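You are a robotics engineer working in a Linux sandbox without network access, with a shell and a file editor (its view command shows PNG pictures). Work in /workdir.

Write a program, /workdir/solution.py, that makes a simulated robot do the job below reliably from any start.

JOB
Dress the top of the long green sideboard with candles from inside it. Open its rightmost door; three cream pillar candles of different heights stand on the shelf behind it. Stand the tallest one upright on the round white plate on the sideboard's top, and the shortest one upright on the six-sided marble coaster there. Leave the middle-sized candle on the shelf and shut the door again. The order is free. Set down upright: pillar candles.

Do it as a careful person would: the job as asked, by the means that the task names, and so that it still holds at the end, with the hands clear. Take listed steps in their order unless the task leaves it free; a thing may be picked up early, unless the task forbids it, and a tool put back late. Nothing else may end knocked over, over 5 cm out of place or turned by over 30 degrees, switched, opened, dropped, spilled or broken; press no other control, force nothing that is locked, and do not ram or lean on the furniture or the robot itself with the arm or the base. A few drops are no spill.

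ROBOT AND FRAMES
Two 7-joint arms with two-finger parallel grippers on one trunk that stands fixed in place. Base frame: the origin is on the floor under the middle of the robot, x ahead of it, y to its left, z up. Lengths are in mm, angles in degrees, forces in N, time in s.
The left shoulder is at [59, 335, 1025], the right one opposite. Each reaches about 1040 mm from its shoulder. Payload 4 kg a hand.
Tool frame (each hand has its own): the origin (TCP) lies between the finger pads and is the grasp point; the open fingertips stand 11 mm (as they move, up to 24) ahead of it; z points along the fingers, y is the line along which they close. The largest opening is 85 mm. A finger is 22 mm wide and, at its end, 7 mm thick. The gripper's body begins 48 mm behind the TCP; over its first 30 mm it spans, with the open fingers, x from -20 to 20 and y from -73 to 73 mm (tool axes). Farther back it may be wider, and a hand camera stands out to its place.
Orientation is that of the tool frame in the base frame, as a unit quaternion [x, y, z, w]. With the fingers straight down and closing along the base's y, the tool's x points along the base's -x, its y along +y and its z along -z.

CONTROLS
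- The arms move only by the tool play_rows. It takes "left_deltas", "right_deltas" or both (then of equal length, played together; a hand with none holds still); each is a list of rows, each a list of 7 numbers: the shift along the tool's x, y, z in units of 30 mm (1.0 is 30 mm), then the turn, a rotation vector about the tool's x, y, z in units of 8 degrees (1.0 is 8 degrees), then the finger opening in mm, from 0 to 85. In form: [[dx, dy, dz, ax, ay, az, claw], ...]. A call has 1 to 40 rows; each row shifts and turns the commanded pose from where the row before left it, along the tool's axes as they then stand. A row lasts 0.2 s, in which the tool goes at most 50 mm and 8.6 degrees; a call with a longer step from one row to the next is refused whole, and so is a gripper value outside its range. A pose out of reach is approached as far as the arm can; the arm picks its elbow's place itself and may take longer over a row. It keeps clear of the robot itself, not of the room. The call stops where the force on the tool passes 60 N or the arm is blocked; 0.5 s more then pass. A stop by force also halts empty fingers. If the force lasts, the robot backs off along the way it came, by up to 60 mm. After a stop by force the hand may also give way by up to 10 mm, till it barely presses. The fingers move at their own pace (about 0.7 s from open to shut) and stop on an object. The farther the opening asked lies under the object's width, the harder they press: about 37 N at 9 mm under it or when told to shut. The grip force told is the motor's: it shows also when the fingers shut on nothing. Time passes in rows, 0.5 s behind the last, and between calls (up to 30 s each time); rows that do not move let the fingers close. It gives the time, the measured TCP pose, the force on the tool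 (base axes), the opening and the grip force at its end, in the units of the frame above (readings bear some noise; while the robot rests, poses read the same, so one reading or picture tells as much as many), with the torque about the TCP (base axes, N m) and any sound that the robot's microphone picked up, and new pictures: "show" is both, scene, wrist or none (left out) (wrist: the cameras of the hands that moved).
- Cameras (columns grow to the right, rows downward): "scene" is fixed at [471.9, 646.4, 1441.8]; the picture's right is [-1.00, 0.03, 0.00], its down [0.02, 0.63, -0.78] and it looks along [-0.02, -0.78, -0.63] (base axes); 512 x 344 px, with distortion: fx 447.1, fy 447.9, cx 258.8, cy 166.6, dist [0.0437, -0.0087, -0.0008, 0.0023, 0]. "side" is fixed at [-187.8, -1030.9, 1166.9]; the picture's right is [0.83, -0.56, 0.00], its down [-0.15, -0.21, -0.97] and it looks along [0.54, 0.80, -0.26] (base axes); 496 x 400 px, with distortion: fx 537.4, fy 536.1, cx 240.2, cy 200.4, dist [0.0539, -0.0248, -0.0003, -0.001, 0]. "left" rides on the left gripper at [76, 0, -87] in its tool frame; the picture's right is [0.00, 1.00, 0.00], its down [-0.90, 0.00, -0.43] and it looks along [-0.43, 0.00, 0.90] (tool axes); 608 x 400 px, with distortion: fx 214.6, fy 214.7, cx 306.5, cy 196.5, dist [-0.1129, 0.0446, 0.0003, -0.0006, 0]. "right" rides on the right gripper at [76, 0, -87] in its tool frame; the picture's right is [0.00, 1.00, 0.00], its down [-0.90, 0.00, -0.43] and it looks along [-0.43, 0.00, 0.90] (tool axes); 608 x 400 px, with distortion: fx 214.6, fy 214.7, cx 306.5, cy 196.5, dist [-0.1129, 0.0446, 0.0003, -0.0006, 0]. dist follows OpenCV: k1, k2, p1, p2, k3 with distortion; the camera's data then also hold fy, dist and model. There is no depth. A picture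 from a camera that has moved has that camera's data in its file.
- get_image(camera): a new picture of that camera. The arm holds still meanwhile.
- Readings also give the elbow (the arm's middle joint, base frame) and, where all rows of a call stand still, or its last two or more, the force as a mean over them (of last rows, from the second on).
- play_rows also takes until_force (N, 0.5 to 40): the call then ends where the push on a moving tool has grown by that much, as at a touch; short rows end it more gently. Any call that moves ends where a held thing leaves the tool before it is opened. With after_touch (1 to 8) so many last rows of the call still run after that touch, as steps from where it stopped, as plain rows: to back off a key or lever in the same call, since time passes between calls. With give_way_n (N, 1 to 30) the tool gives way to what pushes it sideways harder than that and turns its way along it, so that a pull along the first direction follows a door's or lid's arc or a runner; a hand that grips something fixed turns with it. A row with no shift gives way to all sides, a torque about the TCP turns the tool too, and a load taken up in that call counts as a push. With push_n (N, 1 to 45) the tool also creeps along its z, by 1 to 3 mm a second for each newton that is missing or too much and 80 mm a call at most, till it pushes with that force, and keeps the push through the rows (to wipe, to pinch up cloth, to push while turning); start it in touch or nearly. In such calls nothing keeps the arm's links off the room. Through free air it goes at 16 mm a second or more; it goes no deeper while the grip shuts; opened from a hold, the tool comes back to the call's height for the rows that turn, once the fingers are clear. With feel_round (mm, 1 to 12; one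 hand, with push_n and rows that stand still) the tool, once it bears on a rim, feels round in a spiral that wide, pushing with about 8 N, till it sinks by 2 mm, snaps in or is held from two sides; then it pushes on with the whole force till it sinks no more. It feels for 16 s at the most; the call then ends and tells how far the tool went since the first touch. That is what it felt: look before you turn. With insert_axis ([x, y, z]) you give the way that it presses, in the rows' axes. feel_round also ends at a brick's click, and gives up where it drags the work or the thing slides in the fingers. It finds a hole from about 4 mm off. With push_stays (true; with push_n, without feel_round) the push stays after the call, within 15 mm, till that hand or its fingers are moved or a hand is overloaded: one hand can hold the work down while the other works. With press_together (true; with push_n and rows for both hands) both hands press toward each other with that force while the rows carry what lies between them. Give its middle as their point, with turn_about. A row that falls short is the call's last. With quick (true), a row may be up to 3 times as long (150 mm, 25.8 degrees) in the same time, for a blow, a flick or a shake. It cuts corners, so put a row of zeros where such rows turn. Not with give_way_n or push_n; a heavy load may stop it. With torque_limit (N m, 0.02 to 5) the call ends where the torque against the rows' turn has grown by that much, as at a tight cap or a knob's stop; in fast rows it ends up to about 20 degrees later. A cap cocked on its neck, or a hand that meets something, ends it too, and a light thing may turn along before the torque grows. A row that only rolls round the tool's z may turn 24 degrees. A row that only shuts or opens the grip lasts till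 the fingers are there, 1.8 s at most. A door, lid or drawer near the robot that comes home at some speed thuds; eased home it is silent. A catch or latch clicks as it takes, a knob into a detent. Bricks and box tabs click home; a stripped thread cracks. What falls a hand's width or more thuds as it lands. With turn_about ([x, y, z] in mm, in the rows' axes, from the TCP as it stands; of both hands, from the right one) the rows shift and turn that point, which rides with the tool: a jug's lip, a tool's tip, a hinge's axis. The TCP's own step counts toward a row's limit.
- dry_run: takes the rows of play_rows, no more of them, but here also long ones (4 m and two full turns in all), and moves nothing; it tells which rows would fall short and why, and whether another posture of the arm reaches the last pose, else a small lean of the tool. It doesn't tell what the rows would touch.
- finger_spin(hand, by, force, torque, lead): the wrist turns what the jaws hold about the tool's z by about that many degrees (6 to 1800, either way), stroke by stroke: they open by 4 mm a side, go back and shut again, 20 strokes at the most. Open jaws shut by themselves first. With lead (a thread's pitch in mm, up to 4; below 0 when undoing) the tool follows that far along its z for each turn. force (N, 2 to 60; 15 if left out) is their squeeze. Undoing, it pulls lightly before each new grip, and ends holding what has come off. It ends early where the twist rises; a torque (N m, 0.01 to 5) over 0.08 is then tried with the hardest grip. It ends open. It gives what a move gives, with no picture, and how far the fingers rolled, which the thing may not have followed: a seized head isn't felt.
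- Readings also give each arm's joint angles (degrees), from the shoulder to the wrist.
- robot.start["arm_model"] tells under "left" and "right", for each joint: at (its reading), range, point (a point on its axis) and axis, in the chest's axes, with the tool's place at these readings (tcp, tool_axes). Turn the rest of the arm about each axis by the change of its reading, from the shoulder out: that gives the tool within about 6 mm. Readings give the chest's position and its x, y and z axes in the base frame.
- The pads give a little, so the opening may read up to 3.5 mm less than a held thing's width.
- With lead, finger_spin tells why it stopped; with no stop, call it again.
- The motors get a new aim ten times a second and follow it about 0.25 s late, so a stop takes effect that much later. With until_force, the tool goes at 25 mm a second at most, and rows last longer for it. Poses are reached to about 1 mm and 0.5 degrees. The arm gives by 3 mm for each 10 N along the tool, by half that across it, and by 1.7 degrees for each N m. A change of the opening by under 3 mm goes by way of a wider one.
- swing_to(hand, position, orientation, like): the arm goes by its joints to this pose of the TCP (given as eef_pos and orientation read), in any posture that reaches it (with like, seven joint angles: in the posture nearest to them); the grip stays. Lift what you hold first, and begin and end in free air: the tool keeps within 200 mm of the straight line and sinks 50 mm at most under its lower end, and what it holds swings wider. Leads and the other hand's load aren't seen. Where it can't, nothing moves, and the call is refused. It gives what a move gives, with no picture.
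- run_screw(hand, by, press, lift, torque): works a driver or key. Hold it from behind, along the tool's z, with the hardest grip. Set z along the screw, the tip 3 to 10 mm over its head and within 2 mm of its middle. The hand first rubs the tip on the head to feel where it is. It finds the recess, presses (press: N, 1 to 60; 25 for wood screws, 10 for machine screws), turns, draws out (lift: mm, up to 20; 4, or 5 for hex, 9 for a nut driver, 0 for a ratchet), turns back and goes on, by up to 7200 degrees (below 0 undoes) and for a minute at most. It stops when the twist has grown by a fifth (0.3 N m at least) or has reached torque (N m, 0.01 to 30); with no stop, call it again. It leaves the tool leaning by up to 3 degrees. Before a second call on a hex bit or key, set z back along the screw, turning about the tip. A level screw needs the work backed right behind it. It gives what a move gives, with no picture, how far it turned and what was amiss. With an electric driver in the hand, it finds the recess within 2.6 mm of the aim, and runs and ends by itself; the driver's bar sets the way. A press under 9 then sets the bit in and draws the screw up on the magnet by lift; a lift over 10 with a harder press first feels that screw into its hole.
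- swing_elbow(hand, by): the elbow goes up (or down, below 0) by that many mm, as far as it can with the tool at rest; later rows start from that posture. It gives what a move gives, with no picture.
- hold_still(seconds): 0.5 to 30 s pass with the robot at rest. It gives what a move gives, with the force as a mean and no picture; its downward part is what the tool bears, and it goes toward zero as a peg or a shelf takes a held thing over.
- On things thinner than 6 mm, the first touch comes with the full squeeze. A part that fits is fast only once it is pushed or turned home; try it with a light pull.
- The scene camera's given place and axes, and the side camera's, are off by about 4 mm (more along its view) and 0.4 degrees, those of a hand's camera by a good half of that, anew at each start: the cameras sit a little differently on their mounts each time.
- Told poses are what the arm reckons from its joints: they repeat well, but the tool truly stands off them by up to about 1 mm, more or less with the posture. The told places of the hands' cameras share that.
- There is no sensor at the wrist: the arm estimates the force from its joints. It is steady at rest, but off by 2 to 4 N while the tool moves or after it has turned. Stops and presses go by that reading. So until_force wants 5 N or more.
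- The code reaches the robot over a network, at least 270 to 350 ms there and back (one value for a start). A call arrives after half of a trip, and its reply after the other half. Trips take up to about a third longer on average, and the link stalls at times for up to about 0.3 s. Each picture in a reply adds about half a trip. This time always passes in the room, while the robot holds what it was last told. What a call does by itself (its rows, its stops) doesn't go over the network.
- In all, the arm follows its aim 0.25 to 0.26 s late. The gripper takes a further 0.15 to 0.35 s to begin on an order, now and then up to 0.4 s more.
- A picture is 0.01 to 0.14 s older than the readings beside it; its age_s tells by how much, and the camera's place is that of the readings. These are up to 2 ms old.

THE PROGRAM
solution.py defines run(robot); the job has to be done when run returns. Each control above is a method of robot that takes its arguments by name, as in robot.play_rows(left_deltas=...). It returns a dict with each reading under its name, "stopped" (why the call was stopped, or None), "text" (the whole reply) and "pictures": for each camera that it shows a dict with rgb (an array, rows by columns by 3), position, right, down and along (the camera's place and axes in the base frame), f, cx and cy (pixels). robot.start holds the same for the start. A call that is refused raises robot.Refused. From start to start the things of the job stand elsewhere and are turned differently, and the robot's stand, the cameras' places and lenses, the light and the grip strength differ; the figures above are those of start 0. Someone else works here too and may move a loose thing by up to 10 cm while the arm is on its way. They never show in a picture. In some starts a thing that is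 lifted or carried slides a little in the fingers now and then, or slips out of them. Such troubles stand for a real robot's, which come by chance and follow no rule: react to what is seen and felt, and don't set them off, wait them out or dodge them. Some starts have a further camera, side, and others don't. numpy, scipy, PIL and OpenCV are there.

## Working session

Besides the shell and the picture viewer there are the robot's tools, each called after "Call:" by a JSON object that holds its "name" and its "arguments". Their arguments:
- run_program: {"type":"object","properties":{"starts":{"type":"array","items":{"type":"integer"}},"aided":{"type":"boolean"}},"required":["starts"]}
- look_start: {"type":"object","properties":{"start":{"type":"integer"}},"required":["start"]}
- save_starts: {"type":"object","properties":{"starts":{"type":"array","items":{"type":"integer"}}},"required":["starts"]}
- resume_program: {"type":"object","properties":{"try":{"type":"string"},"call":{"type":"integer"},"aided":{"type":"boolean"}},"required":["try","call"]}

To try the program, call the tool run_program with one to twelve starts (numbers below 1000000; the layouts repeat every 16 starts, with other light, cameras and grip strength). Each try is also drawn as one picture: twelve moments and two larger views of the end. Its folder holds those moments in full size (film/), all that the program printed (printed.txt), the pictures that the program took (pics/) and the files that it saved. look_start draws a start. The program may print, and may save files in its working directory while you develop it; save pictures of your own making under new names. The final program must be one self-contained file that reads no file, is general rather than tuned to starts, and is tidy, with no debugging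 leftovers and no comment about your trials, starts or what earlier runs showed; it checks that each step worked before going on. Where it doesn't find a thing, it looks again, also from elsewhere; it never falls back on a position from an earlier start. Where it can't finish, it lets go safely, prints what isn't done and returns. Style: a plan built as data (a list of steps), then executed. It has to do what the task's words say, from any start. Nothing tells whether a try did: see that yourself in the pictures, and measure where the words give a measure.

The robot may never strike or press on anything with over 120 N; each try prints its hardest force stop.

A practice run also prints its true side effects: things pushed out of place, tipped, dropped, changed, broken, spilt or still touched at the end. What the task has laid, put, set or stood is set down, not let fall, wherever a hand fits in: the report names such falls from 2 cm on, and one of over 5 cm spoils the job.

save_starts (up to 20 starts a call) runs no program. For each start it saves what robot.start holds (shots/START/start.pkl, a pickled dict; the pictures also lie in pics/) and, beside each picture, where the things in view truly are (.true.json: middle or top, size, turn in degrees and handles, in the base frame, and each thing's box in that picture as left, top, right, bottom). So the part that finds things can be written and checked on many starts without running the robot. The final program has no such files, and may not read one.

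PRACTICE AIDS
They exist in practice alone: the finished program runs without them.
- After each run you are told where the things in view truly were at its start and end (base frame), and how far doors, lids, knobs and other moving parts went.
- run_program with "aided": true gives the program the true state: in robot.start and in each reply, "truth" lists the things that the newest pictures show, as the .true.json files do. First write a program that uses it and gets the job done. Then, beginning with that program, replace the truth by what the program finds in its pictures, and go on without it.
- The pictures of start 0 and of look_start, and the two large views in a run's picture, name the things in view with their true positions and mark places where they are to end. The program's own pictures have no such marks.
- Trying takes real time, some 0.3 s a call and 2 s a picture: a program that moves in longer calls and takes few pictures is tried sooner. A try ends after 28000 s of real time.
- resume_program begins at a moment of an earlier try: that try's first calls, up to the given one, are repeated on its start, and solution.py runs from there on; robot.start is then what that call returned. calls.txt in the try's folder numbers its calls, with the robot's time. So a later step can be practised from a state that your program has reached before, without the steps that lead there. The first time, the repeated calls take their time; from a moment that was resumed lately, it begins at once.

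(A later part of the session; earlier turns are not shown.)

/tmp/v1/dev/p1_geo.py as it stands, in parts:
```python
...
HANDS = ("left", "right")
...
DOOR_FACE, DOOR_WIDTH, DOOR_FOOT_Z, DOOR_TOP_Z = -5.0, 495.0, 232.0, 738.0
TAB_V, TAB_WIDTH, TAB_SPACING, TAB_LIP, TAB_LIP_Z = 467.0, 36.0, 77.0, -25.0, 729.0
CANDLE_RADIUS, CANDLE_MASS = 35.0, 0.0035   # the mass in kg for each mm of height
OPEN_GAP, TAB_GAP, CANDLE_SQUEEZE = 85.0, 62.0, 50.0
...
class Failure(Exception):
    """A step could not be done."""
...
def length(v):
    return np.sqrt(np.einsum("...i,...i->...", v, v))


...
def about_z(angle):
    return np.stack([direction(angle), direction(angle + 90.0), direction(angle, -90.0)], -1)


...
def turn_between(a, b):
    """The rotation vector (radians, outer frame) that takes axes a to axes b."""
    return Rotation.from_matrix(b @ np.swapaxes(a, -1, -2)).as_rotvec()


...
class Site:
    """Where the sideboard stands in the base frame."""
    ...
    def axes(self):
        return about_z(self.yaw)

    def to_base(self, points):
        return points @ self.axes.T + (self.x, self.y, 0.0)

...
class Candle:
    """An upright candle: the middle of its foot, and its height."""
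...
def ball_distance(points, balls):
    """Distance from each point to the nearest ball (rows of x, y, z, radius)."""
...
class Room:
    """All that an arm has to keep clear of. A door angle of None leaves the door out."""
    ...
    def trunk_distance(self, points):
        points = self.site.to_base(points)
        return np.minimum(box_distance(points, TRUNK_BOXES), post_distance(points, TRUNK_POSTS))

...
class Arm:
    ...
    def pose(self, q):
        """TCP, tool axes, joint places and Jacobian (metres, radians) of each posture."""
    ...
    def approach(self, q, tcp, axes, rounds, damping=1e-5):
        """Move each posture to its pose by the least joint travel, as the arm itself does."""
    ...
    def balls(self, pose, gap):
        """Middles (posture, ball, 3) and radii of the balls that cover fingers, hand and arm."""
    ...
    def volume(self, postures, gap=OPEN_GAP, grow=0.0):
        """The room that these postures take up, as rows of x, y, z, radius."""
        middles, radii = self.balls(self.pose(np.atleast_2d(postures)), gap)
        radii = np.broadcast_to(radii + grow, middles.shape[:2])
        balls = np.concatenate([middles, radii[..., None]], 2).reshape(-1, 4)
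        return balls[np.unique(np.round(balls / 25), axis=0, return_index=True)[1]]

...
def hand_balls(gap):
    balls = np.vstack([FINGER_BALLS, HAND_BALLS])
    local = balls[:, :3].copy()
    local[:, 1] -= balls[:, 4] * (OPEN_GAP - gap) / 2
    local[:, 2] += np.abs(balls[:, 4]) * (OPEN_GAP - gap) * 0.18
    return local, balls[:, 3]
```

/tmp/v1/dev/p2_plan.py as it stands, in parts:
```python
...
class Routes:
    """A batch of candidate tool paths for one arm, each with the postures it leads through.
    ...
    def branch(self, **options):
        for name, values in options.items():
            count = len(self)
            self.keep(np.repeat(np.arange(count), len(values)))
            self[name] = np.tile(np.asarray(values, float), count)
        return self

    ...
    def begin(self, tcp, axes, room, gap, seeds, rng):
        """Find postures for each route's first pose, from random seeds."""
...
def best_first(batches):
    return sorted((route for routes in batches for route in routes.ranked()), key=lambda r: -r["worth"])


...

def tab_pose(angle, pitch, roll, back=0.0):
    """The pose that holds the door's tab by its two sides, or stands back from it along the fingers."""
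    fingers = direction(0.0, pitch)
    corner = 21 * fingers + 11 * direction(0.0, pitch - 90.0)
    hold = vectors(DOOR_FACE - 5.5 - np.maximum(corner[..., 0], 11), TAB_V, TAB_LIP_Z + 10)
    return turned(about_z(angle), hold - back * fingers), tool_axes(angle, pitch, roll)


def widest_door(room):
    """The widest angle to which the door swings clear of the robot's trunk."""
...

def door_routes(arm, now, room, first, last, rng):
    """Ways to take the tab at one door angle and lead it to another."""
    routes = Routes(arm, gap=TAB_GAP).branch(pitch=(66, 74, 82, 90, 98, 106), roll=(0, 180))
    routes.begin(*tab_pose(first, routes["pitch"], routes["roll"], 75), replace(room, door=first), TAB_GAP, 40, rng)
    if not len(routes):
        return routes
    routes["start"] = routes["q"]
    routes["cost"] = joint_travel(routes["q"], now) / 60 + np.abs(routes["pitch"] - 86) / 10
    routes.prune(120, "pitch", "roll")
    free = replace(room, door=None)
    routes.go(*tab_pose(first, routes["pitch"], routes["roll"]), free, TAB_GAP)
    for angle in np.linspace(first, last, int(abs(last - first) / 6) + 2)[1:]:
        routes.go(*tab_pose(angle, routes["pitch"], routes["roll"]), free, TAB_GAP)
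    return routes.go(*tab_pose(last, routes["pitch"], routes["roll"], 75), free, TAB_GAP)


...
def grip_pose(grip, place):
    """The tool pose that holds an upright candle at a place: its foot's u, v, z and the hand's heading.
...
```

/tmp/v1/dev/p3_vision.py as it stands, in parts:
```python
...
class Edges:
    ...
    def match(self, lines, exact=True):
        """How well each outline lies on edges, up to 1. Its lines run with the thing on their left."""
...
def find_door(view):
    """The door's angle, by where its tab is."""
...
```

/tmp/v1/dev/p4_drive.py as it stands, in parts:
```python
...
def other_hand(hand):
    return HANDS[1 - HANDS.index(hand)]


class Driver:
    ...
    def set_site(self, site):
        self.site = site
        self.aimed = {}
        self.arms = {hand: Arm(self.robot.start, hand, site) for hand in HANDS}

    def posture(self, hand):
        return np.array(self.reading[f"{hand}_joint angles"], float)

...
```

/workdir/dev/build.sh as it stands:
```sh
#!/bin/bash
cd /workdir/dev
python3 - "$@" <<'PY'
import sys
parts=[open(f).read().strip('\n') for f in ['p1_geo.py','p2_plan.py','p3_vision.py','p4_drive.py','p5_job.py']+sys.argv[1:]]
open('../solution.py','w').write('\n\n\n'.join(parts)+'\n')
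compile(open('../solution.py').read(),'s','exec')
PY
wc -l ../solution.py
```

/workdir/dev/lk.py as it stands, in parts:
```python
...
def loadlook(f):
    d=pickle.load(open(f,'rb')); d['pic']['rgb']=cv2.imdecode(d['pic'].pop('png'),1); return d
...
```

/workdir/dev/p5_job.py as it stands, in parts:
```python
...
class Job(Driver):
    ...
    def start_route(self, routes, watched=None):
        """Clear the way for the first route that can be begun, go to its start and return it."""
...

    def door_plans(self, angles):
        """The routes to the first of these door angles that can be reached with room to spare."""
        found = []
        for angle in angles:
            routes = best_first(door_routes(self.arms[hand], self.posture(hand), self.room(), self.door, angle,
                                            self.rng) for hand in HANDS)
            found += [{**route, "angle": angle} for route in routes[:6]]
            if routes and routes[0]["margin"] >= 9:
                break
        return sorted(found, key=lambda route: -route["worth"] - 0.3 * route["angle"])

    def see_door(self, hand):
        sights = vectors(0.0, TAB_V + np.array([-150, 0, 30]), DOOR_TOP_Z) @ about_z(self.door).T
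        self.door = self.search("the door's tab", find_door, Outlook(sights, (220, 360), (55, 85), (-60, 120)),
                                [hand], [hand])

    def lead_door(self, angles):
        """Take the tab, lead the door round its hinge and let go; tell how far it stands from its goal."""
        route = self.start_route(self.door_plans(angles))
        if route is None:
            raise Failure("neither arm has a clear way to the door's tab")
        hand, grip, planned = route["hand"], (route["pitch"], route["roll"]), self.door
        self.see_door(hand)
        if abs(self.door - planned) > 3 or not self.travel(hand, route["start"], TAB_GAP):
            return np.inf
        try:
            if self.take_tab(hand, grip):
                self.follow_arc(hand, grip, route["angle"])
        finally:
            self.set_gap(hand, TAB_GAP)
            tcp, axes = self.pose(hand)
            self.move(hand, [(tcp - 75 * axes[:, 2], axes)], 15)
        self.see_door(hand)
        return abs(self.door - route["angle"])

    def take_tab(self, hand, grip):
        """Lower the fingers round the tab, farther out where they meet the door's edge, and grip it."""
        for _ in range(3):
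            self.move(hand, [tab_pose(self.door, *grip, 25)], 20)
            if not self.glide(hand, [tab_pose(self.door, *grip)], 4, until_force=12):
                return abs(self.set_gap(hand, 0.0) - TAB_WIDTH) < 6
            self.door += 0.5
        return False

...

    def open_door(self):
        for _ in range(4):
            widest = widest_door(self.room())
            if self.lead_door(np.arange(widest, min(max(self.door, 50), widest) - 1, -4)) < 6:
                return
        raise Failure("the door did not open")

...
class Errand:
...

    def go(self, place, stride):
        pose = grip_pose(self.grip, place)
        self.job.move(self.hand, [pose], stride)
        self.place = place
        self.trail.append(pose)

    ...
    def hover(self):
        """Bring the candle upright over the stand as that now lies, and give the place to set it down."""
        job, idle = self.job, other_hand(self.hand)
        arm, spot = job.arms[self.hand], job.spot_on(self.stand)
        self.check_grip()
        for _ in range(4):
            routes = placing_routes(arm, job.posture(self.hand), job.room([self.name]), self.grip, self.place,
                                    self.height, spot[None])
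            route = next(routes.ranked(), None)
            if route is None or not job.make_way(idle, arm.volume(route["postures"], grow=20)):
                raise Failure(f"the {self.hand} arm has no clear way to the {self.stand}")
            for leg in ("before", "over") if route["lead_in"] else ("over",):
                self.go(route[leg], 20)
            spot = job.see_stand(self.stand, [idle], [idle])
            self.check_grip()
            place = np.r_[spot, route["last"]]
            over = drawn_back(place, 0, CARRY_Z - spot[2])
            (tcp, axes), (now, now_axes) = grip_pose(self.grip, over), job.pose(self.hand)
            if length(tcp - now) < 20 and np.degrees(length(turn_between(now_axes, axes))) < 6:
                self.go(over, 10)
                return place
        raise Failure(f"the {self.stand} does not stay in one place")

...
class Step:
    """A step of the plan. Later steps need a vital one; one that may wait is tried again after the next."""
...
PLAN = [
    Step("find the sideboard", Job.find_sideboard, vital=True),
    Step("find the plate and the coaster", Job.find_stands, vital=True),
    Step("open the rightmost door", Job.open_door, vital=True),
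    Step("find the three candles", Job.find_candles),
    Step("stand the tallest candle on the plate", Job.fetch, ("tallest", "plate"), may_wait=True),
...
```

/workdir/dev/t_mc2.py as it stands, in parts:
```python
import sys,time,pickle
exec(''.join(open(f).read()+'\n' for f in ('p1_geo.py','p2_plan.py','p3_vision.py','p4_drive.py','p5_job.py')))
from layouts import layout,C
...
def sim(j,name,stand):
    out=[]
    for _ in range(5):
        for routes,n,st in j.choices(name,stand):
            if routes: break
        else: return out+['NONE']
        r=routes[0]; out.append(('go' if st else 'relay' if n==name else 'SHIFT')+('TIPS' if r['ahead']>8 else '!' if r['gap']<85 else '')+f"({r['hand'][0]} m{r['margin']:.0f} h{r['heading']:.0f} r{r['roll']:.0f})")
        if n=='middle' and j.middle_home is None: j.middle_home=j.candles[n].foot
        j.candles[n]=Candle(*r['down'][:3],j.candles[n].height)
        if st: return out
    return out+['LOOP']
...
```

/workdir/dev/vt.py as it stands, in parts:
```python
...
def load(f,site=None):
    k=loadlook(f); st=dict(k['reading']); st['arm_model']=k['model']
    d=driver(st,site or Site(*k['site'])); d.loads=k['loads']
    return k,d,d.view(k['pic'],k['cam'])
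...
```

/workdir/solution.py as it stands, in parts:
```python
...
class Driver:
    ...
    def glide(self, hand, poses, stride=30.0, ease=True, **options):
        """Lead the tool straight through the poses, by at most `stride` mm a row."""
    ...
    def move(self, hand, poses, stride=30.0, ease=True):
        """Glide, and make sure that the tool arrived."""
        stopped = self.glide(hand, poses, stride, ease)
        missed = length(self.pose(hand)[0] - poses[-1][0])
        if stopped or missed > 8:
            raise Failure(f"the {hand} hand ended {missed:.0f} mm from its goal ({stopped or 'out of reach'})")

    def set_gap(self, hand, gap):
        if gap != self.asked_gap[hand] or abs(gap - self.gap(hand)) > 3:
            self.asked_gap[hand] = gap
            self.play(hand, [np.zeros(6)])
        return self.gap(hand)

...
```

```bash
cd /workdir/dev && export OMP_NUM_THREADS=1 OPENBLAS_NUM_THREADS=1 && cat > t12.py <<'PY'
exec(open('/workdir/dev/vt.py').read())
exec(open('/workdir/dev/p5_job.py').read())
import re,glob
np.set_printoptions(precision=0,suppress=True,linewidth=220)
rows=[]
for run in sorted(glob.glob('/workdir/runs/01[2-9]*')):
    fs=sorted(glob.glob(f'{run}/look*.pkl'))
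    if len(fs)<6: continue
    try: k,d,v=load(fs[5])
    except Exception as e: print(run,e); continue
    last={}
    for l in open(f'{run}/log.txt'):
        m=re.match(r'(\d+) t=\S+ (\S+).*? ([lr]) \[(.*?)\].* q \[(.*?)\]',l)
        if not m: continue
        h='left' if m[3]=='l' else 'right'; arm=d.arms[h]; q=np.array(m[5].split(),float)[None]
        if h in last and not m[2].startswith(('swing','set_gap','follow_arc')):
            p0,p1=arm.pose(last[h]),arm.pose(q); qq=last[h]; n=int(length(p1[0]-p0[0])[0]/10)+2; tv=turn_between(p0[1],p1[1])
            for s in np.arange(1,n+1)/n:
                qq=arm.approach(qq,p0[0]+s*(p1[0]-p0[0]),Rotation.from_rotvec(s*tv).as_matrix()@p0[1],2)
            e=p1[2][0,3]-arm.pose(qq)[2][0,3]
            o=d.arms[other_hand(h)]; oq=last.get(other_hand(h),o.home[None]); mid,rad=arm.balls(p1,70.)
            od=(ball_distance(mid,o.volume(oq))[0]-rad).min(); td=(Room(d.site).trunk_distance(mid)[0]-rad)
            rows.append((length(e),run.split('/')[-1],m[1],m[2][:16],h[0],length(p1[0]-p0[0])[0],e,last[h][0],q[0],qq[0],od,td.min(),td.argmin()-len(rad)))
        last[h]=q
E=np.array([r[0] for r in rows]); print(len(E),np.percentile(E,[50,90,99,99.5]))
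for r in sorted(rows,key=lambda r:-r[0])[:32]: print('%.0f'%r[0],*r[1:5],'len %.0f'%r[5],r[6],r[7],'->',r[8],'pred',r[9],'other %.0f trunk %.0f (%d)'%r[10:])
PY
python3 t12.py
```

```text
1773 [1. 3. 5. 7.]
18 018_start90 53 run_errand<fetch r len 317 [-9. 10. 12.] [ 20. 102. -31.  91. -39. -95.  16.] -> [ 15.  62. -45. 118. -60. -97.  27.] pred [  13.   64.  -48.  118.  -59. -100.   29.] other 154 trunk 60 (-9)
16 014_start49 143 _g<close_in<run_ l len 62 [  1. -13.   9.] [  10.  110.  -37.   88.  -34. -103.   19.] -> [ 11. 107. -34.  79. -37. -94.  22.] pred [  9. 108. -37.  79. -34. -96.  24.] other 225 trunk 53 (-9)
13 019_start95 51 carry_out<run_er r len 168 [11. -2.  8.] [  64.  110.   61.   64. -141.  -11.   40.] -> [  71.  100.   36.   64. -148.  -46.   41.] pred [  73.  101.   39.   64. -153.  -45.   44.] other 222 trunk 58 (-9)
11 012_start12 95 take_tab<lead_do l len 60 [10. -4. -4.] [  63.   68.  -16.   37. -158.  -61.  -22.] -> [  62.   75.  -22.   33. -151.  -60.  -24.] pred [  63.   74.  -16.   33. -158.  -59.  -22.] other 97 trunk 58 (-9)
7 014_start49 161 _g<hover<_h l len 213 [-1. -6.  4.] [  1.  60. -45. 131. -40. -91.  30.] -> [-12.  62. -38. 100. -23. -54.  43.] pred [-13.  63. -40. 100. -23. -55.  44.] other 120 trunk 60 (-9)
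7 018_start89 42 lift<run_errand< r len 17 [ 6. -1.  4.] [ 26. 107.  33.  65.  96.  52.   1.] -> [ 26. 104.  32.  69.  99.  52.  -1.] pred [ 27. 104.  34.  69.  98.  51.  -1.] other 270 trunk 55 (-9)
7 018_start82 49 carry_out<run_er r len 175 [-5.  5.  1.] [ 34.  98.   0.  61. -58. -55.  19.] -> [ 48.  96.  -5.  82. -64. -72.   4.] pred [ 47.  96.  -6.  82. -63. -73.   5.] other 219 trunk 59 (-9)
7 012_start6 49 run_errand<fetch l len 345 [ 7. -1. -1.] [  54.  106.   -2.   43.   97.   71. -147.] -> [  52.   62.   -6.   79.   96.   74. -139.] pred [  53.   62.   -4.   79.   95.   73. -139.] other 83 trunk 60 (-9)
7 012_start12 47 run_errand<fetch l len 326 [-6.  2. -3.] [  68.  106.   23.   47. -107.  -58.   30.] -> [  74.   64.   28.   83. -104.  -50.   40.] pred [  73.   64.   26.   83. -103.  -51.   40.] other 69 trunk 59 (-9)
7 018_start86 87 run_errand<fetch l len 318 [ 5. -2.  4.] [  75.  108.   39.   56.   14.   62. -139.] -> [  82.   70.   46.   89.   25.   58. -126.] pred [  83.   71.   47.   89.   23.   58. -125.] other 79 trunk 56 (-6)
7 018_start90 96 hover<run_errand l len 11 [ 2.  5. -4.] [  2.  71. -42.  73. -49. -45.  69.] -> [  1.  70. -44.  72. -54. -44.  75.] pred [  2.  69. -42.  72. -55. -43.  74.] other 151 trunk 58 (-9)
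7 019_start48 55 run_errand<fetch r len 317 [-5.  4. -0.] [ 52.  99.   3.  88. -61. -76.  -8.] -> [ 53.  53.   5. 120. -62. -68.   4.] pred [ 52.  53.   3. 120. -62. -69.   5.] other 144 trunk 63 (-9)
6 014_start52 47 _g<run_errand<fe l len 340 [-6.  2. -1.] [  61.  110.    9.   22. -125.  -84.   47.] -> [  65.   65.   11.   63. -124.  -82.   53.] pred [  64.   65.    9.   63. -122.  -83.   52.] other 118 trunk 59 (-9)
6 018_start83 49 run_errand<fetch r len 312 [ 4. -4. -3.] [ 35. 101. -18.  83. -58. -93.   6.] -> [ 28.  59. -30. 113. -69. -94.  20.] pred [ 29.  59. -29. 113. -69. -93.  20.] other 229 trunk 61 (-9)
6 013_start36 44 run_errand<fetch l len 332 [ 5. -2.  3.] [  69.  111.   28.   30.   41.   80. -135.] -> [  76.   68.   30.   71.   49.   72. -127.] pred [  77.   68.   32.   71.   48.   71. -126.] other 144 trunk 59 (-9)
6 014_start51 9 first_views<find l len 8 [ 4.  4. -2.] [-42.  38. -87. 101.  45.  62. 160.] -> [-12.  26. -56.  96.  42.  70.  90.] pred [-11.  25. -54.  96.  41.  69.  91.] other 221 trunk 82 (-9)
6 012_start9 63 close_in<run_err r len 39 [ 5. -1.  2.] [  35.  106.   21.   55.   57.   66. -153.] -> [  31.  106.   21.   56.   60.   64. -154.] pred [  32.  106.   23.   56.   58.   63. -153.] other 136 trunk 54 (-9)
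5 012_start10 78 run_errand<fetch l len 228 [ 3.  4. -0.] [ 29.  99.   6.  55. -48. -36.  18.] -> [ 40.  95.  -3.  95. -42. -69.  -6.] pred [ 41.  95.  -2.  95. -42. -68.  -7.] other 194 trunk 60 (-9)
5 018_start90 93 hover<run_errand l len 287 [-1. -4.  4.] [ 10.  64. -49. 122. -50. -88.  35.] -> [  2.  71. -42.  73. -49. -45.  69.] pred [  1.  72. -43.  73. -49. -46.  70.] other 158 trunk 58 (-9)
5 017_start64 123 hover<_h<run_err l len 4 [ 2.  3. -4.] [ 16.  74. -51.  75. -57. -77.  62.] -> [ 15.  74. -53.  75. -57. -77.  64.] pred [ 15.  73. -52.  75. -58. -76.  63.] other 137 trunk 58 (-9)
5 018_start82 86 carry_out<run_er l len 148 [-4. -3. -1.] [ 39.  98.  18.  72. -57. -40.  -1.] -> [ 50.  97.  12.  95. -55. -56. -19.] pred [ 49.  97.  11.  95. -55. -57. -18.] other 172 trunk 59 (-9)
5 013_start37 79 run_errand<fetch r len 227 [-1. -5. -1.] [ 48. 103. -24.  50. -33. -44.  40.] -> [ 33.  99. -15. 101.  13. -74.  22.] pred [ 34.  99. -14. 101.  13. -74.  21.] other 121 trunk 46 (-10)
5 019_start51 93 withdraw<run_err l len 123 [-3. -3.  3.] [ 26.  73. -37.  62. -72. -66.  66.] -> [ 32.  67. -38.  78. -75. -74.  54.] pred [ 31.  67. -39.  78. -74. -75.  54.] other 60 trunk 59 (-9)
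5 019_start48 92 carry_out<run_er l len 143 [ 2.  5. -2.] [ 22. 101. -14.  70. -31. -63.  18.] -> [ 27. 102. -18.  92. -32. -87.   8.] pred [ 28. 102. -17.  92. -33. -86.   7.] other 427 trunk 57 (-9)
5 013_start35 47 run_errand<fetch r len 135 [-3.  4.  1.] [ 32. 101.  -5.  66. -54. -72.  14.] -> [ 40. 101.  -8.  86. -58. -88.  -2.] pred [ 39. 101.  -9.  86. -57. -89.  -1.] other 284 trunk 57 (-9)
5 018_start86 93 set_down<run_err l len 35 [-0.  1. -5.] [  56.   96.   86.  114.   35.  -35. -126.] -> [  57.  102.   85.  112.   31.  -34. -129.] pred [  57.  101.   84.  112.   30.  -34. -127.] other 161 trunk 56 (-9)
5 014_start58 49 _g<run_errand<fe r len 213 [ 3. -4. -0.] [ 26.  97.   6.  67. -41. -51.   7.] -> [ 41.  96.  -4.  94. -49. -78.  -5.] pred [ 42.  96.  -3.  94. -50. -77.  -6.] other 234 trunk 59 (-9)
5 018_start83 44 carry_out<run_er r len 80 [ 2. -5. -1.] [ 23. 107. -11.  41. -54. -63.  33.] -> [ 27. 104. -14.  55. -53. -73.  26.] pred [ 28. 104. -13.  55. -54. -72.  25.] other 307 trunk 56 (-9)
5 012_start7 45 run_errand<fetch l len 34 [ 4.  2. -2.] [  23.  107.  -15.   43.  148.   55. -151.] -> [  23.  105.  -17.   52.  150.   64. -155.] pred [  24.  105.  -15.   52.  149.   64. -156.] other 389 trunk 55 (-9)
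5 013_start23 73 hover<run_errand l len 9 [ 5.  1. -1.] [ 24.  61.  -9.  83. -42. -48.  31.] -> [ 24.  63. -10.  81. -42. -50.  32.] pred [ 25.  63.  -9.  81. -42. -49.  31.] other 238 trunk 60 (-9)
5 019_start95 95 set_down<run_err l len 34 [-0. -5.  2.] [ -5.  64. -27.  81. -36. -32.  50.] -> [ -5.  68. -27.  80. -31. -34.  46.] pred [ -6.  68. -28.  80. -31. -34.  47.] other 177 trunk 59 (-9)
5 014_start58 123 take_tab<_t<lead l len 23 [-5. -1. -1.] [84. 53. 15. 80. -9. 55. 40.] -> [ 84.  55.  16.  81. -11.  53.  42.] pred [83. 55. 14. 81. -9. 53. 41.] other 109 trunk -1 (-31)
```

```bash
cd /workdir/dev && export OMP_NUM_THREADS=1 OPENBLAS_NUM_THREADS=1 && cat > t13.py <<'PY'
exec(open('/workdir/dev/vt.py').read())
exec(open('/workdir/dev/p5_job.py').read())
k,d,v=load('/workdir/runs/019_start89/look40.pkl'); print(k['door'],find_door(v))
rng=np.random.default_rng(0)
for a in (73,74,75,76,77,77.5,79):
    room=Room(d.site,a)
    out=[]
    for h in HANDS:
        r=door_routes(d.arms[h],d.posture(h),room,a,0.0,rng); out.append((len(r),r['margin'].max() if len(r) else None))
    P=np.array([50,58,66,74,82,90,98.]); tcp,axes=tab_pose(a,P,0*P); local,radii=hand_balls(TAB_GAP); g=Room(d.site).trunk_distance(tcp[:,None]+local@axes.transpose(0,2,1))-radii
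    print(a,out,g.min(1),g.argmin(1),'tab base',d.site.to_base(np.array([[TAB_LIP,485,730.],[DOOR_FACE,495,730.]])@about_z(a).T))
PY
python3 t13.py; rm -f /tmp/m.png; python3 - <<'PY'
import sys; sys.path.insert(0,'/workdir/dev')
from lk import loadlook
import cv2,numpy as np
ims=[loadlook(f'/workdir/runs/019_start89/look{n}.pkl')['pic']['rgb'] for n in ('04','40','32','34')]
cv2.imwrite('/tmp/m.png',np.vstack([np.hstack(ims[:2]),np.hstack(ims[2:])])[...,::-1])
PY
```

```text
72.94 77.50999999999999
73 [(5, np.float64(19.65402364730835)), (23, np.float64(8.711617911320518))] [ 8.3 12.  16.1 20.4 25.  29.8 28.7] [2 2 2 2 2 2 0] tab base [[218.1 -52.6 730. ]
 [231.1 -34.4 730. ]]
74 [(6, np.float64(19.68395709991455)), (22, np.float64(8.003629773537114))] [ 3.4  6.9 10.7 14.8 19.1 22.7 21.2] [2 2 2 2 2 0 0] tab base [[210.9 -57.  730. ]
 [223.6 -38.6 730. ]]
75 [(9, np.float64(18.397982120513916)), (18, np.float64(5.102627954766547))] [ 2.1  4.6  7.4 10.5 12.8 15.4 13.8] [2 2 2 1 1 0 0] tab base [[203.7 -61.6 730. ]
 [216.1 -42.9 730. ]]
76 [(0, None), (7, np.float64(2.4510340309634557))] [-0.7  0.2  1.5  3.3  5.5  8.1  6.6] [1 1 1 1 1 0 0] tab base [[196.7 -66.2 730. ]
 [208.7 -47.4 730. ]]
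77 [(0, None), (0, None)] [-7.8 -7.  -5.6 -3.9 -1.7  0.9 -0.6] [1 1 1 1 1 0 0] tab base [[189.7 -71.  730. ]
 [201.4 -52.  730. ]]
77.5 [(0, None), (0, None)] [-8.7 -7.7 -6.6 -5.4 -4.3 -2.7 -4.2] [1 1 1 1 1 0 0] tab base [[186.2 -73.5 730. ]
 [197.7 -54.3 730. ]]
79 [(0, None), (0, None)] [-13.8 -14.3 -14.6 -14.5 -14.  -13.3 -14.7] [0 0 0 0 0 0 0] tab base [[175.9 -80.9 730. ]
 [187.  -61.5 730. ]]
```

View /tmp/m.png

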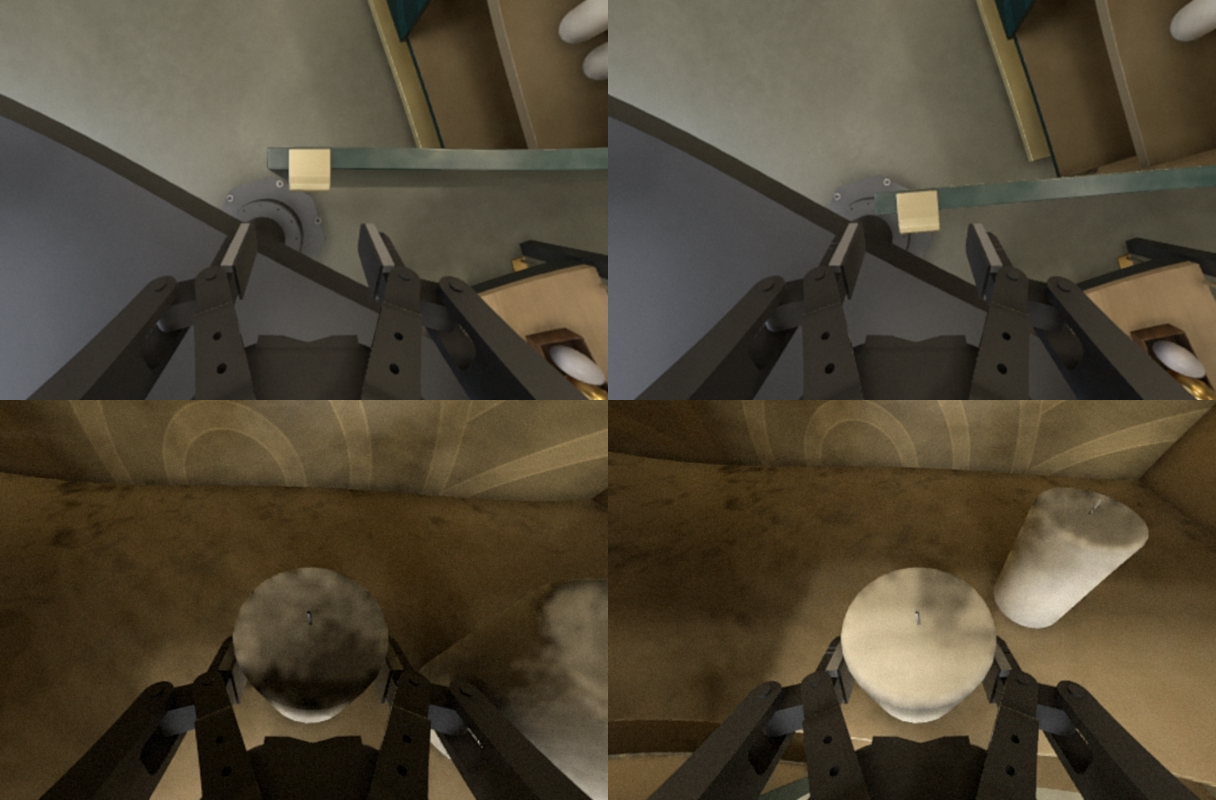

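```bash
cd /workdir/dev && python3 - <<'PY'
def edit(f,pairs):
    s=open(f).read()
    for a,b in pairs:
        assert s.count(a)==1,(f,s.count(a),a)
        s=s.replace(a,b)
    open(f,'w').write(s)
edit('p1_geo.py',[('''CANDLE_RADIUS, CANDLE_MASS''','''PUSH_V = 350.0                              # where the fingers push on the door's face
CANDLE_RADIUS, CANDLE_MASS''')])
edit('p2_plan.py',[
('''def tab_pose(angle, pitch, roll, back=0.0):
    """The pose that holds the door's tab by its two sides, or stands back from it along the fingers."""
''','''def door_pose(angle, pitch, roll, v=TAB_V, back=0.0):
    """The pose with the fingertips just before the door's face, round its tab or at another v, or back from there."""
'''),
('np.maximum(corner[..., 0], 11), TAB_V, TAB_LIP_Z + 10)','np.maximum(corner[..., 0], 11), v, TAB_LIP_Z + 10)'),
('''def door_routes(arm, now, room, first, last, rng):
    """Ways to take the tab at one door angle and lead it to another."""
    routes = Routes(arm, gap=TAB_GAP).branch(pitch=(66, 74, 82, 90, 98, 106), roll=(0, 180))
    routes.begin(*tab_pose(first, routes["pitch"], routes["roll"], 75), replace(room, door=first), TAB_GAP, 40, rng)
''','''def door_routes(arm, now, room, last, v, rng):
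    """Ways to bring the fingers to the door at v, and to lead it from its present angle to another."""
    routes = Routes(arm, gap=TAB_GAP).branch(pitch=(66, 74, 82, 90, 98, 106), roll=(0, 180))

    def poses(angle, back=0.0):
        return door_pose(angle, routes["pitch"], routes["roll"], v, back)

    routes.begin(*poses(room.door, 75), room, TAB_GAP, 40, rng)
'''),
('''    routes.go(*tab_pose(first, routes["pitch"], routes["roll"]), free, TAB_GAP)
    for angle in np.linspace(first, last, int(abs(last - first) / 6) + 2)[1:]:
        routes.go(*tab_pose(angle, routes["pitch"], routes["roll"]), free, TAB_GAP)
    return routes.go(*tab_pose(last, routes["pitch"], routes["roll"], 75), free, TAB_GAP)
''','''    for angle in np.linspace(room.door, last, int(abs(last - room.door) / 6) + 2):
        routes.go(*poses(angle), free, TAB_GAP)
    return routes.go(*poses(last, 75), free, TAB_GAP)
''')])
s=open('p5_job.py').read().replace('tab_pose(self.door, *grip, 25)','tab_pose(self.door, *grip, back=25)').replace('tab_pose','door_pose'); open('p5_job.py','w').write(s)
edit('p5_job.py',[
('''    def door_plans(self, angles):
        """The routes to the first of these door angles that can be reached with room to spare."""
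        found = []
        for angle in angles:
            routes = best_first(door_routes(self.arms[hand], self.posture(hand), self.room(), self.door, angle,
                                            self.rng) for hand in HANDS)
            found += [{**route, "angle": angle} for route in routes[:6]]
            if routes and routes[0]["margin"] >= 9:
                break
        return sorted(found, key=lambda route: -route["worth"] - 0.3 * route["angle"])
''','''    def go_to_door(self, angles, v=TAB_V):
        """Begin a route that leads the door to the first of these angles that leaves room to spare."""
        found = []
        for angle in angles:
            routes = best_first(door_routes(self.arms[hand], self.posture(hand), self.room(), angle, v, self.rng)
                                for hand in HANDS)
            found += [{**route, "angle": angle} for route in routes[:6]]
            if routes and routes[0]["margin"] >= 9:
                break
        route = self.start_route(sorted(found, key=lambda route: -route["worth"] - 0.3 * route["angle"]))
        if route is None:
            raise Failure("neither arm has a clear way to the door")
        return route
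'''),
('''        route = self.start_route(self.door_plans(angles))
        if route is None:
            raise Failure("neither arm has a clear way to the door's tab")
''','''        route = self.go_to_door(angles)
'''),
('''    def open_door(self):
''','''    def push_door(self, by):
        """Push the door some way in by its face, for when its tab is too near the trunk to be taken."""
        route = self.go_to_door([self.door - by], PUSH_V)
        hand, grip = route["hand"], (route["pitch"], route["roll"], PUSH_V)
        self.move(hand, [door_pose(self.door + 1, *grip, back=25)], 20)
        if not self.glide(hand, [door_pose(self.door + 1, *grip)], 4, until_force=12):
            self.glide(hand, [door_pose(angle, *grip) for angle in np.linspace(self.door, route["angle"], 5)], 3,
                       ease=False, until_force=25)
        self.leave_door(hand)
        self.see_door(hand)

    def leave_door(self, hand):
        self.set_gap(hand, TAB_GAP)
        tcp, axes = self.pose(hand)
        self.move(hand, [(tcp - 75 * axes[:, 2], axes)], 15)

    def open_door(self):
'''),
('''            self.set_gap(hand, TAB_GAP)
            tcp, axes = self.pose(hand)
            self.move(hand, [(tcp - 75 * axes[:, 2], axes)], 15)
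        self.see_door(hand)
        return abs''','''            self.leave_door(hand)
        self.see_door(hand)
        return abs'''),
('''        for _ in range(4):
            if self.lead_door([0.0]) < 1.2:
''','''        for _ in range(5):
            if self.door > widest_door(self.room()) + 1.5:
                self.push_door(by=10)
            elif self.lead_door([0.0]) < 1.2:
'''),
('''    def go(self, place, stride):
        pose = grip_pose(self.grip, place)
''','''    def go(self, place, stride, grip=None):
        """Move to a place. Where room is tight the hand keeps to the planned grip, however the candle sits."""
        pose = grip_pose(grip or self.planned_grip, place)
'''),
('self.go(route[leg], 20)\n            spot','self.go(route[leg], 20, self.grip)\n            spot'),
('self.go(over, 10)','self.go(over, 10, self.grip)'),
])
PY
grep -n "tab_pose\|door_plans" *.py | grep -v "^old"; sed -n '/def lead_door/,/def take_tab/p' p5_job.py; ls ../runs/015_start51 ../runs/016_start51 | head -30; tail -25 ../runs/016_start51/solution.py; sed -n 112,122p ../runs/019_start89/calls.txt | cut -c1-150
```

```text
t13.py:10:    P=np.array([50,58,66,74,82,90,98.]); tcp,axes=tab_pose(a,P,0*P); local,radii=hand_balls(TAB_GAP); g=Room(d.site).trunk_distance(tcp[:,None]+local@axes.transpose(0,2,1))-radii
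    def lead_door(self, angles):
        """Take the tab, lead the door round its hinge and let go; tell how far it stands from its goal."""
        route = self.go_to_door(angles)
        hand, grip, planned = route["hand"], (route["pitch"], route["roll"]), self.door
        self.see_door(hand)
        if abs(self.door - planned) > 3 or not self.travel(hand, route["start"], TAB_GAP):
            return np.inf
        try:
            if self.take_tab(hand, grip):
                self.follow_arc(hand, grip, route["angle"])
        finally:
            self.leave_door(hand)
        self.see_door(hand)
        return abs(self.door - route["angle"])

    def take_tab(self, hand, grip):
../runs/015_start51:
calls.txt
film
film.png
pics
printed.txt
probe_right.png
probe_scene.png
solution.py

../runs/016_start51:
calls.txt
film
film.png
pics
printed.txt
solution.py
import numpy as np
from scipy.spatial.transform import Rotation as R
def run(robot):
    r = robot.start
    def show(r):
        p = robot.get_image(camera='right')
        t = [t for t in p.get('truth', []) if 'tall' in t['name']][0]
        print(r['t'], round(r['right_eef_pos'][0]-663), np.round(np.array(t['centre'])-r['right_eef_pos']), t['tilt'], t['foot_top_z'][0], r['right_finger_gap'], r['right_finger_force'], r['right_wrist_force'][2], r['stopped'] or '')
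    show(r)
    A = R.from_quat(r['right_orientation']).as_matrix()
    for k in range(7):
        d = np.array([-30., 0, 0]) @ A / 30
        r = robot.play_rows(right_deltas=[[*(d*s), 0, 0, 0, 50] for s in (.25, .5, .25)])
        show(r)
112 267.9 s get_image
113 270.3 s play_rows
114 274.8 s play_rows
115 276.5 s play_rows
116 279.9 s play_rows
117 280.3 s get_image
118 281.1 s get_image
119 286.3 s swing_to
120 288.9 s swing_to
121 290.6 s play_rows
122 295.0 s swing_to
```

```bash
cd /workdir/dev && python3 - <<'PY'
import pickle
k=pickle.load(open('/workdir/runs/019_start89/look39.pkl','rb'))
f=lambda x:[float(v) for v in x]
open('d_resume.py','w').write(f'''# ---- development only: resume with a known state
_MODEL = {k['model']!r}
def _restore(job):
    job.set_site(Site(*{f(k['site'])})); job.door = {float(k['door'])}
    job.candles = {{n: Candle(*c) for n, c in { {n:f(c) for n,c in k['candles'].items()} }.items()}}
    job.stands = {{n: np.array(c) for n, c in { {n:f(c) for n,c in k['stands'].items()} }.items()}}
PLAN[:] = [Step('restore', _restore)] + PLAN[-2:]
_run2 = run
def run(robot):
    robot.start['arm_model'] = _MODEL
    _run2(robot)
''')
PY
./build.sh d_log.py d_resume.py
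```

```text
1784 ../solution.py
```

Call:
{"name": "resume_program", "arguments": {"try": "019_start89", "call": 116, "aided": true}}

```text
start 89: the program ran to its end; ended at 319 s after 9 calls; force stops 0; side effects: none; picture: runs/020_start89/film.png
truly, at the start (base frame, mm): fourth sideboard door middle [646.0, -297.0, 484.0], turned to 0.0 degrees (shut 0.0, open 108.0); side plate middle [627.0, -520.0, 770.0], turned -51.0 degrees; marble coaster middle [772.0, -310.0, 764.0], turned 108.0 degrees; right lamp price tag middle [819.0, -423.0, 1151.0], turned to -0.0 degrees (shut -2.0, open 150.0); right marble lamp middle [859.0, -463.0, 1143.0], turned -135.0 degrees
truly, at the end (base frame, mm): fourth sideboard door middle [340.0, -259.0, 484.0], turned to 77.5 degrees (shut 0.0, open 108.0); tall pillar candle middle [625.0, -518.0, 836.0], turned 123.0 degrees; side plate middle [627.0, -520.0, 770.0], turned -51.0 degrees; short pillar candle middle [772.0, -310.0, 805.0], turned 53.0 degrees; marble coaster middle [772.0, -310.0, 764.0], turned 107.0 degrees; right lamp price tag middle [819.0, -423.0, 1151.0], turned to -0.0 degrees (shut -2.0, open 150.0); right marble lamp middle [859.0, -463.0, 1143.0], turned -135.0 degrees
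truly, parts that move: fourth sideboard door turns from 0 (shut) to 108 (open) degrees: 0 at the start, 0 to 77.5 on the way, 77.5 at the end; right lamp price tag turns from -2 (shut) to 150 (open) degrees: -0 at the start, -0 to -0 on the way, -0 at the end; bowl price tag turns from -2 (shut) to 150 (open) degrees: -0 at the start, -0 to -0 on the way, -0 at the end; third sideboard door turns from 0 (shut) to 100 (open) degrees: 0 at the start, 0 to 0 on the way, 0 at the end; painting price tag turns from -2 (shut) to 150 (open) degrees: 0 at the start, 0 to 0 on the way, 0 at the end
Not done: shut the door (neither arm has a clear way to the door).
```

```bash
cd /workdir/dev && export OMP_NUM_THREADS=1 OPENBLAS_NUM_THREADS=1 && cut -c1-200 ../runs/020_start89/log.txt; cat > t13.py <<'PY'
exec(open('/workdir/dev/vt.py').read())
exec(open('/workdir/dev/p5_job.py').read())
import glob
for f,angs in (('/workdir/runs/019_start89/look40.pkl',(77.5,79)),(sorted(glob.glob('/workdir/runs/019_start48/look*.pkl'))[-1],(72,74,76)),(sorted(glob.glob('/workdir/runs/019_start95/look*.pkl'))[-1],(72,74,76)),(sorted(glob.glob('/workdir/runs/018_start86/look*.pkl'))[-1],(85,88,92))):
  k,d,v=load(f); print(k['site'],widest_door(Room(d.site)))
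  rng=np.random.default_rng(0)
  for a in angs:
    room=Room(d.site,a); out=[]
    for V in (TAB_V,420,390,350,300,250,200):
      out.append(V)
      for h in HANDS:
        r=door_routes(d.arms[h],d.posture(h),room,a-10,V,rng); out.append('%s%.0f'%(h[0],r['margin'].max()) if len(r) else '-')
    print(a,*out)
PY
python3 t13.py
```

```text
1 t=285.8 swing<make_way<start_route dq=2 r [-11.0 220.7 1199.0]  F [-1 -0 0] gap 85.1 q [72 2 72 96 -3 36 -134]  
2 t=287.5 set_gap<start_route<go_to_door l [-235.1 577.9 949.8]  F [-2 -1 -5] gap 62.3 q [-14 60 -18 66 121 -67 -32]  
3 t=291.9 swing<start_route<go_to_door dq=3 l [-75.6 255.4 880.6]  F [-1 0 -2] gap 62.3 q [26 54 -26 83 83 -0 -88]  
4 t=296.3 swing<start_route<go_to_door dq=0 l [-464.1 80.1 807.8]  F [1 2 -0] gap 62.3 q [68 46 -29 99 48 63 -152]  
ROUTE left margin=20 cost=6 mass=0 gap=62 pitch=66 roll=0 seed=36 worth=13 angle=0 end [17 77 -55 36 54 58 -1] cpu 2
5 look 1 left search<see_door<lead_door
ROUTE none of 0
FAILURE neither arm has a clear way to the door
6 t=298.6 set_gap<rest l [-463.9 80.0 807.5]  F [0 2 -0] gap 85.1 q [68 46 -29 99 48 63 -152]  
7 t=307.1 swing<rest dq=0 l [-317.4 211.1 928.1]  F [2 0 -1] gap 85.1 q [51 45 -20 66 28 84 -5]  
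8 t=315.4 swing<rest dq=1 l [-264.8 370.4 1092.2]  F [4 -1 -7] gap 85.1 q [33 44 -12 33 8 104 141]  
9 t=318.6 swing<rest dq=0 r [-35.5 17.5 1032.3]  F [0 -1 -2] gap 85.1 q [32 22 66 94 -21 77 -143]  
END cpu 2
(np.float64(467.3573845621077), np.float64(-469.4389039651679), np.float64(-45.07599999999999)) 77.0
77.5 467.0 - - 420 l22 r22 390 l22 r22 350 l22 r22 300 l22 r22 250 l22 r22 200 l22 r22
79 467.0 - - 420 l22 r22 390 l22 r22 350 l22 r22 300 l22 r22 250 l22 r22 200 l22 r22
(np.float64(661.015215293516), np.float64(-298.9615532477668), np.float64(-0.10300000000000048)) 72.0
72 467.0 - - 420 l22 r22 390 l22 r22 350 l22 r22 300 l22 r22 250 l22 r22 200 l22 r22
74 467.0 - - 420 l22 r20 390 l22 r22 350 l22 r22 300 l22 r22 250 l22 r22 200 l22 r22
76 467.0 - - 420 l22 r15 390 l22 r21 350 l22 r22 300 l22 r22 250 l22 r22 200 l22 r22
(np.float64(663.5778996196781), np.float64(-198.99695313991367), np.float64(0.07999999999999985)) 73.0
72 467.0 l2 r2 420 l22 r22 390 l22 r22 350 l22 r22 300 l22 r22 250 l22 r22 200 l22 r22
74 467.0 - - 420 l22 r22 390 l22 r22 350 l22 r22 300 l22 r22 250 l22 r22 200 l22 r22
76 467.0 - - 420 l22 r22 390 l22 r22 350 l22 r22 300 l22 r22 250 l22 r22 200 l22 r22
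(np.float64(819.4200860093797), np.float64(-91.6004708243735), np.float64(44.965999999999994)) 90.0
85 467.0 - r22 420 - r22 390 - r22 350 - r22 300 - r22 250 - r22 200 - r22
88 467.0 - r22 420 - r22 390 - r22 350 - r22 300 - r22 250 - r22 200 - r22
92 467.0 - r22 420 - r22 390 - r22 350 - r22 300 - r22 250 - r22 200 - r22
```

```bash
cd /workdir/dev && cat > edit.py <<'PY'
def edit(f,pairs):
    s=open(f).read()
    for a,b in pairs:
        assert s.count(a)==1,(f,s.count(a),a)
        s=s.replace(a,b)
    open(f,'w').write(s)
PY
python3 - <<'PY'
from edit import edit
edit('p5_job.py',[
('''        route = self.start_route(sorted(found, key=lambda route: -route["worth"] - 0.3 * route["angle"]))
        if route is None:
            raise Failure("neither arm has a clear way to the door")
        return route
''','''        return self.start_route(sorted(found, key=lambda route: -route["worth"] - 0.3 * route["angle"]))
'''),
('''    def lead_door(self, angles):
        """Take the tab, lead the door round its hinge and let go; tell how far it stands from its goal."""
        route = self.go_to_door(angles)
''','''    def lead_door(self, route):
        """Take the tab, lead the door round its hinge and let go; tell how far it stands from its goal."""
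'''),
('''        route = self.go_to_door([self.door - by], PUSH_V)
''','''        route = self.go_to_door([max(self.door - by, 0.0)], PUSH_V)
        if route is None:
            raise Failure("neither arm has a clear way to the door")
'''),
('''            if self.lead_door(np.arange(widest, min(max(self.door, 50), widest) - 1, -4)) < 6:
''','''            route = self.go_to_door(np.arange(widest, min(max(self.door, 50), widest) - 1, -4))
            if route is not None and self.lead_door(route) < 6:
'''),
('''            if self.door > widest_door(self.room()) + 1.5:
                self.push_door(by=10)
            elif self.lead_door([0.0]) < 1.2:
''','''            route = self.go_to_door([0.0])
            if route is None:
                self.push_door(by=10)
            elif self.lead_door(route) < 1.2:
'''),
])
PY
./build.sh d_log.py d_resume.py
```

```text
1784 ../solution.py
```

Call:
{"name": "resume_program", "arguments": {"try": "019_start89", "call": 116, "aided": true}}

```text
start 89: the program ran to its end; ended at 364 s after 29 calls; force stops 0; side effects: none; picture: runs/021_start89/film.png
truly, at the start (base frame, mm): fourth sideboard door middle [646.0, -297.0, 484.0], turned to 0.0 degrees (shut 0.0, open 108.0); side plate middle [627.0, -520.0, 770.0], turned -51.0 degrees; marble coaster middle [772.0, -310.0, 764.0], turned 108.0 degrees; right lamp price tag middle [819.0, -423.0, 1151.0], turned to -0.0 degrees (shut -2.0, open 150.0); right marble lamp middle [859.0, -463.0, 1143.0], turned -135.0 degrees
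truly, at the end (base frame, mm): fourth sideboard door middle [646.0, -297.0, 484.0], turned to 0.0 degrees (shut 0.0, open 108.0); tall pillar candle middle [625.0, -518.0, 836.0], turned 123.0 degrees; side plate middle [627.0, -520.0, 770.0], turned -51.0 degrees; short pillar candle middle [772.0, -310.0, 805.0], turned 53.0 degrees; marble coaster middle [772.0, -310.0, 764.0], turned 107.0 degrees; right lamp price tag middle [819.0, -423.0, 1151.0], turned to -0.0 degrees (shut -2.0, open 150.0); right marble lamp middle [859.0, -463.0, 1143.0], turned -135.0 degrees
truly, parts that move: fourth sideboard door turns from 0 (shut) to 108 (open) degrees: 0 at the start, 0 to 77.5 on the way, 0 at the end; right lamp price tag turns from -2 (shut) to 150 (open) degrees: -0 at the start, -0 to -0 on the way, -0 at the end; bowl price tag turns from -2 (shut) to 150 (open) degrees: -0 at the start, -0 to -0 on the way, -0 at the end; third sideboard door turns from 0 (shut) to 100 (open) degrees: 0 at the start, 0 to 0 on the way, 0 at the end
```

```bash
cd /workdir/dev && cut -c1-230 ../runs/021_start89/log.txt
```

```text
1 t=286.1 swing<make_way<start_route dq=2 r [-10.7 220.7 1199.1]  F [-0 -1 0] gap 85.1 q [72 2 72 96 -4 36 -134]  
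2 t=287.8 set_gap<start_route<go_to_door l [-235.1 577.9 949.9]  F [-2 -0 -4] gap 62.3 q [-14 60 -18 66 121 -67 -32]  
3 t=292.1 swing<start_route<go_to_door dq=4 l [-75.7 255.8 881.1]  F [-2 1 -4] gap 62.3 q [26 53 -25 83 81 -1 -88]  
4 t=296.6 swing<start_route<go_to_door dq=1 l [-464.3 80.0 807.5]  F [1 1 -1] gap 62.3 q [68 46 -29 100 48 63 -152]  
ROUTE left margin=20 cost=6 mass=0 gap=62 pitch=66 roll=0 seed=36 worth=13 angle=0 end [17 77 -55 36 54 58 -1] cpu 2
5 look 1 left search<see_door<lead_door
ROUTE none of 0
6 t=299.5 swing<start_route<go_to_door dq=2 l [-349.4 41.7 813.2]  F [-0 0 -2] gap 62.3 q [57 53 -34 77 38 64 -132]  
ROUTE left margin=22 cost=1 mass=0 gap=62 pitch=82 roll=0 seed=7 worth=21 angle=67 end [48 52 -38 83 43 61 -121] cpu 2
7 t=301.8 push_door<shut_door l [-348.0 42.8 764.0] e=0.5 F [1 1 -2] gap 62.3 q [58 57 -31 78 40 59 -134]  
8 t=304.9 push_door<shut_door l [-347.7 45.8 739.0] e=0.3 F [-0 -1 1] gap 62.3 q [58 59 -29 79 41 56 -135]  
9 t=311.1 push_door<shut_door l [-331.9 112.0 738.1] e=1.2 F [-0 1 1] gap 62.3 q [50 58 -31 84 45 52 -122]  
10 t=313.8 leave_door<push_door<shut_door l [-335.5 102.6 811.3] e=1.1 F [-1 2 1] gap 62.3 q [50 51 -34 83 40 59 -118]  
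11 look 2 left search<see_door<push_door
12 t=317.3 swing<start_route<go_to_door dq=3 l [-455.7 118.2 808.0]  F [1 -0 1] gap 62.3 q [63 44 -31 105 53 59 -148]  
ROUTE left margin=20 cost=3 mass=0 gap=62 pitch=66 roll=0 seed=31 worth=17 angle=0 end [17 77 -56 36 55 59 -1] cpu 3
13 look 3 left search<see_door<lead_door
14 t=320.2 take_tab<lead_door<shut_door l [-448.6 138.0 761.2] e=1.0 F [1 1 2] gap 62.3 q [63 49 -27 107 58 53 -152]  
15 t=323.3 take_tab<lead_door<shut_door l [-444.2 147.0 739.1] e=0.3 F [0 1 -0] gap 62.3 q [62 51 -25 108 61 51 -154]  
16 t=325.4 set_gap<take_tab<lead_door l [-444.3 147.0 738.9] e=0.3 F [-1 0 -0] gap 33.6 q [62 51 -25 108 61 51 -154]  
17 t=328.2 follow_arc<lead_door<shut_door l [-408.4 229.1 738.8] e=0.4 F [-2 0 0] gap 33.6 q [52 49 -22 114 74 41 -145]  
18 t=330.9 follow_arc<lead_door<shut_door l [-357.2 302.9 738.6] e=0.5 F [-4 2 -0] gap 33.6 q [41 48 -19 112 83 33 -129]  
19 t=333.7 follow_arc<lead_door<shut_door l [-293.0 366.0 738.5] e=0.7 F [-2 -0 -1] gap 33.6 q [30 51 -20 104 81 28 -104]  
20 t=336.3 follow_arc<lead_door<shut_door l [-218.7 414.9 738.4] e=1.0 F [-0 1 1] gap 33.6 q [19 58 -28 89 71 29 -71]  
21 t=339.1 follow_arc<lead_door<shut_door l [-134.8 449.7 738.5] e=1.0 F [-3 3 0] gap 33.6 q [13 70 -42 66 62 40 -37]  
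22 t=341.8 follow_arc<lead_door<shut_door l [-46.2 467.3 738.5] e=1.0 F [-0 2 -1] gap 33.6 q [20 83 -53 31 54 54 -1]  
23 t=345.7 follow_arc<lead_door<shut_door l [-29.3 469.0 738.4] e=12.5 F [-0 3 -0] gap 33.6 q [24 87 -55 18 52 60 8] stopped in row 15 (left hand): the force on the tool changed by as much as was asked; the commanded pose now lies
24 t=347.3 set_gap<leave_door<lead_door l [-29.2 468.8 738.2]  F [-0 2 -0] gap 62.3 q [24 87 -54 18 52 59 8]  
25 t=349.9 leave_door<lead_door<shut_door l [-59.2 468.5 807.2] e=0.6 F [0 1 -1] gap 62.3 q [17 76 -53 36 51 58 1]  
26 look 4 left search<see_door<lead_door
27 t=352.0 set_gap<rest l [-59.2 468.1 806.7] e=0.8 F [-0 1 -0] gap 85.1 q [17 76 -53 35 51 58 1]  
28 t=360.2 swing<rest dq=2 l [-264.1 370.2 1092.4]  F [3 -0 -5] gap 85.1 q [32 45 -12 32 9 104 141]  
29 t=363.3 swing<rest dq=1 r [-35.2 16.8 1032.6]  F [2 -1 -1] gap 85.1 q [31 22 65 94 -20 77 -143]  
END cpu 3
```

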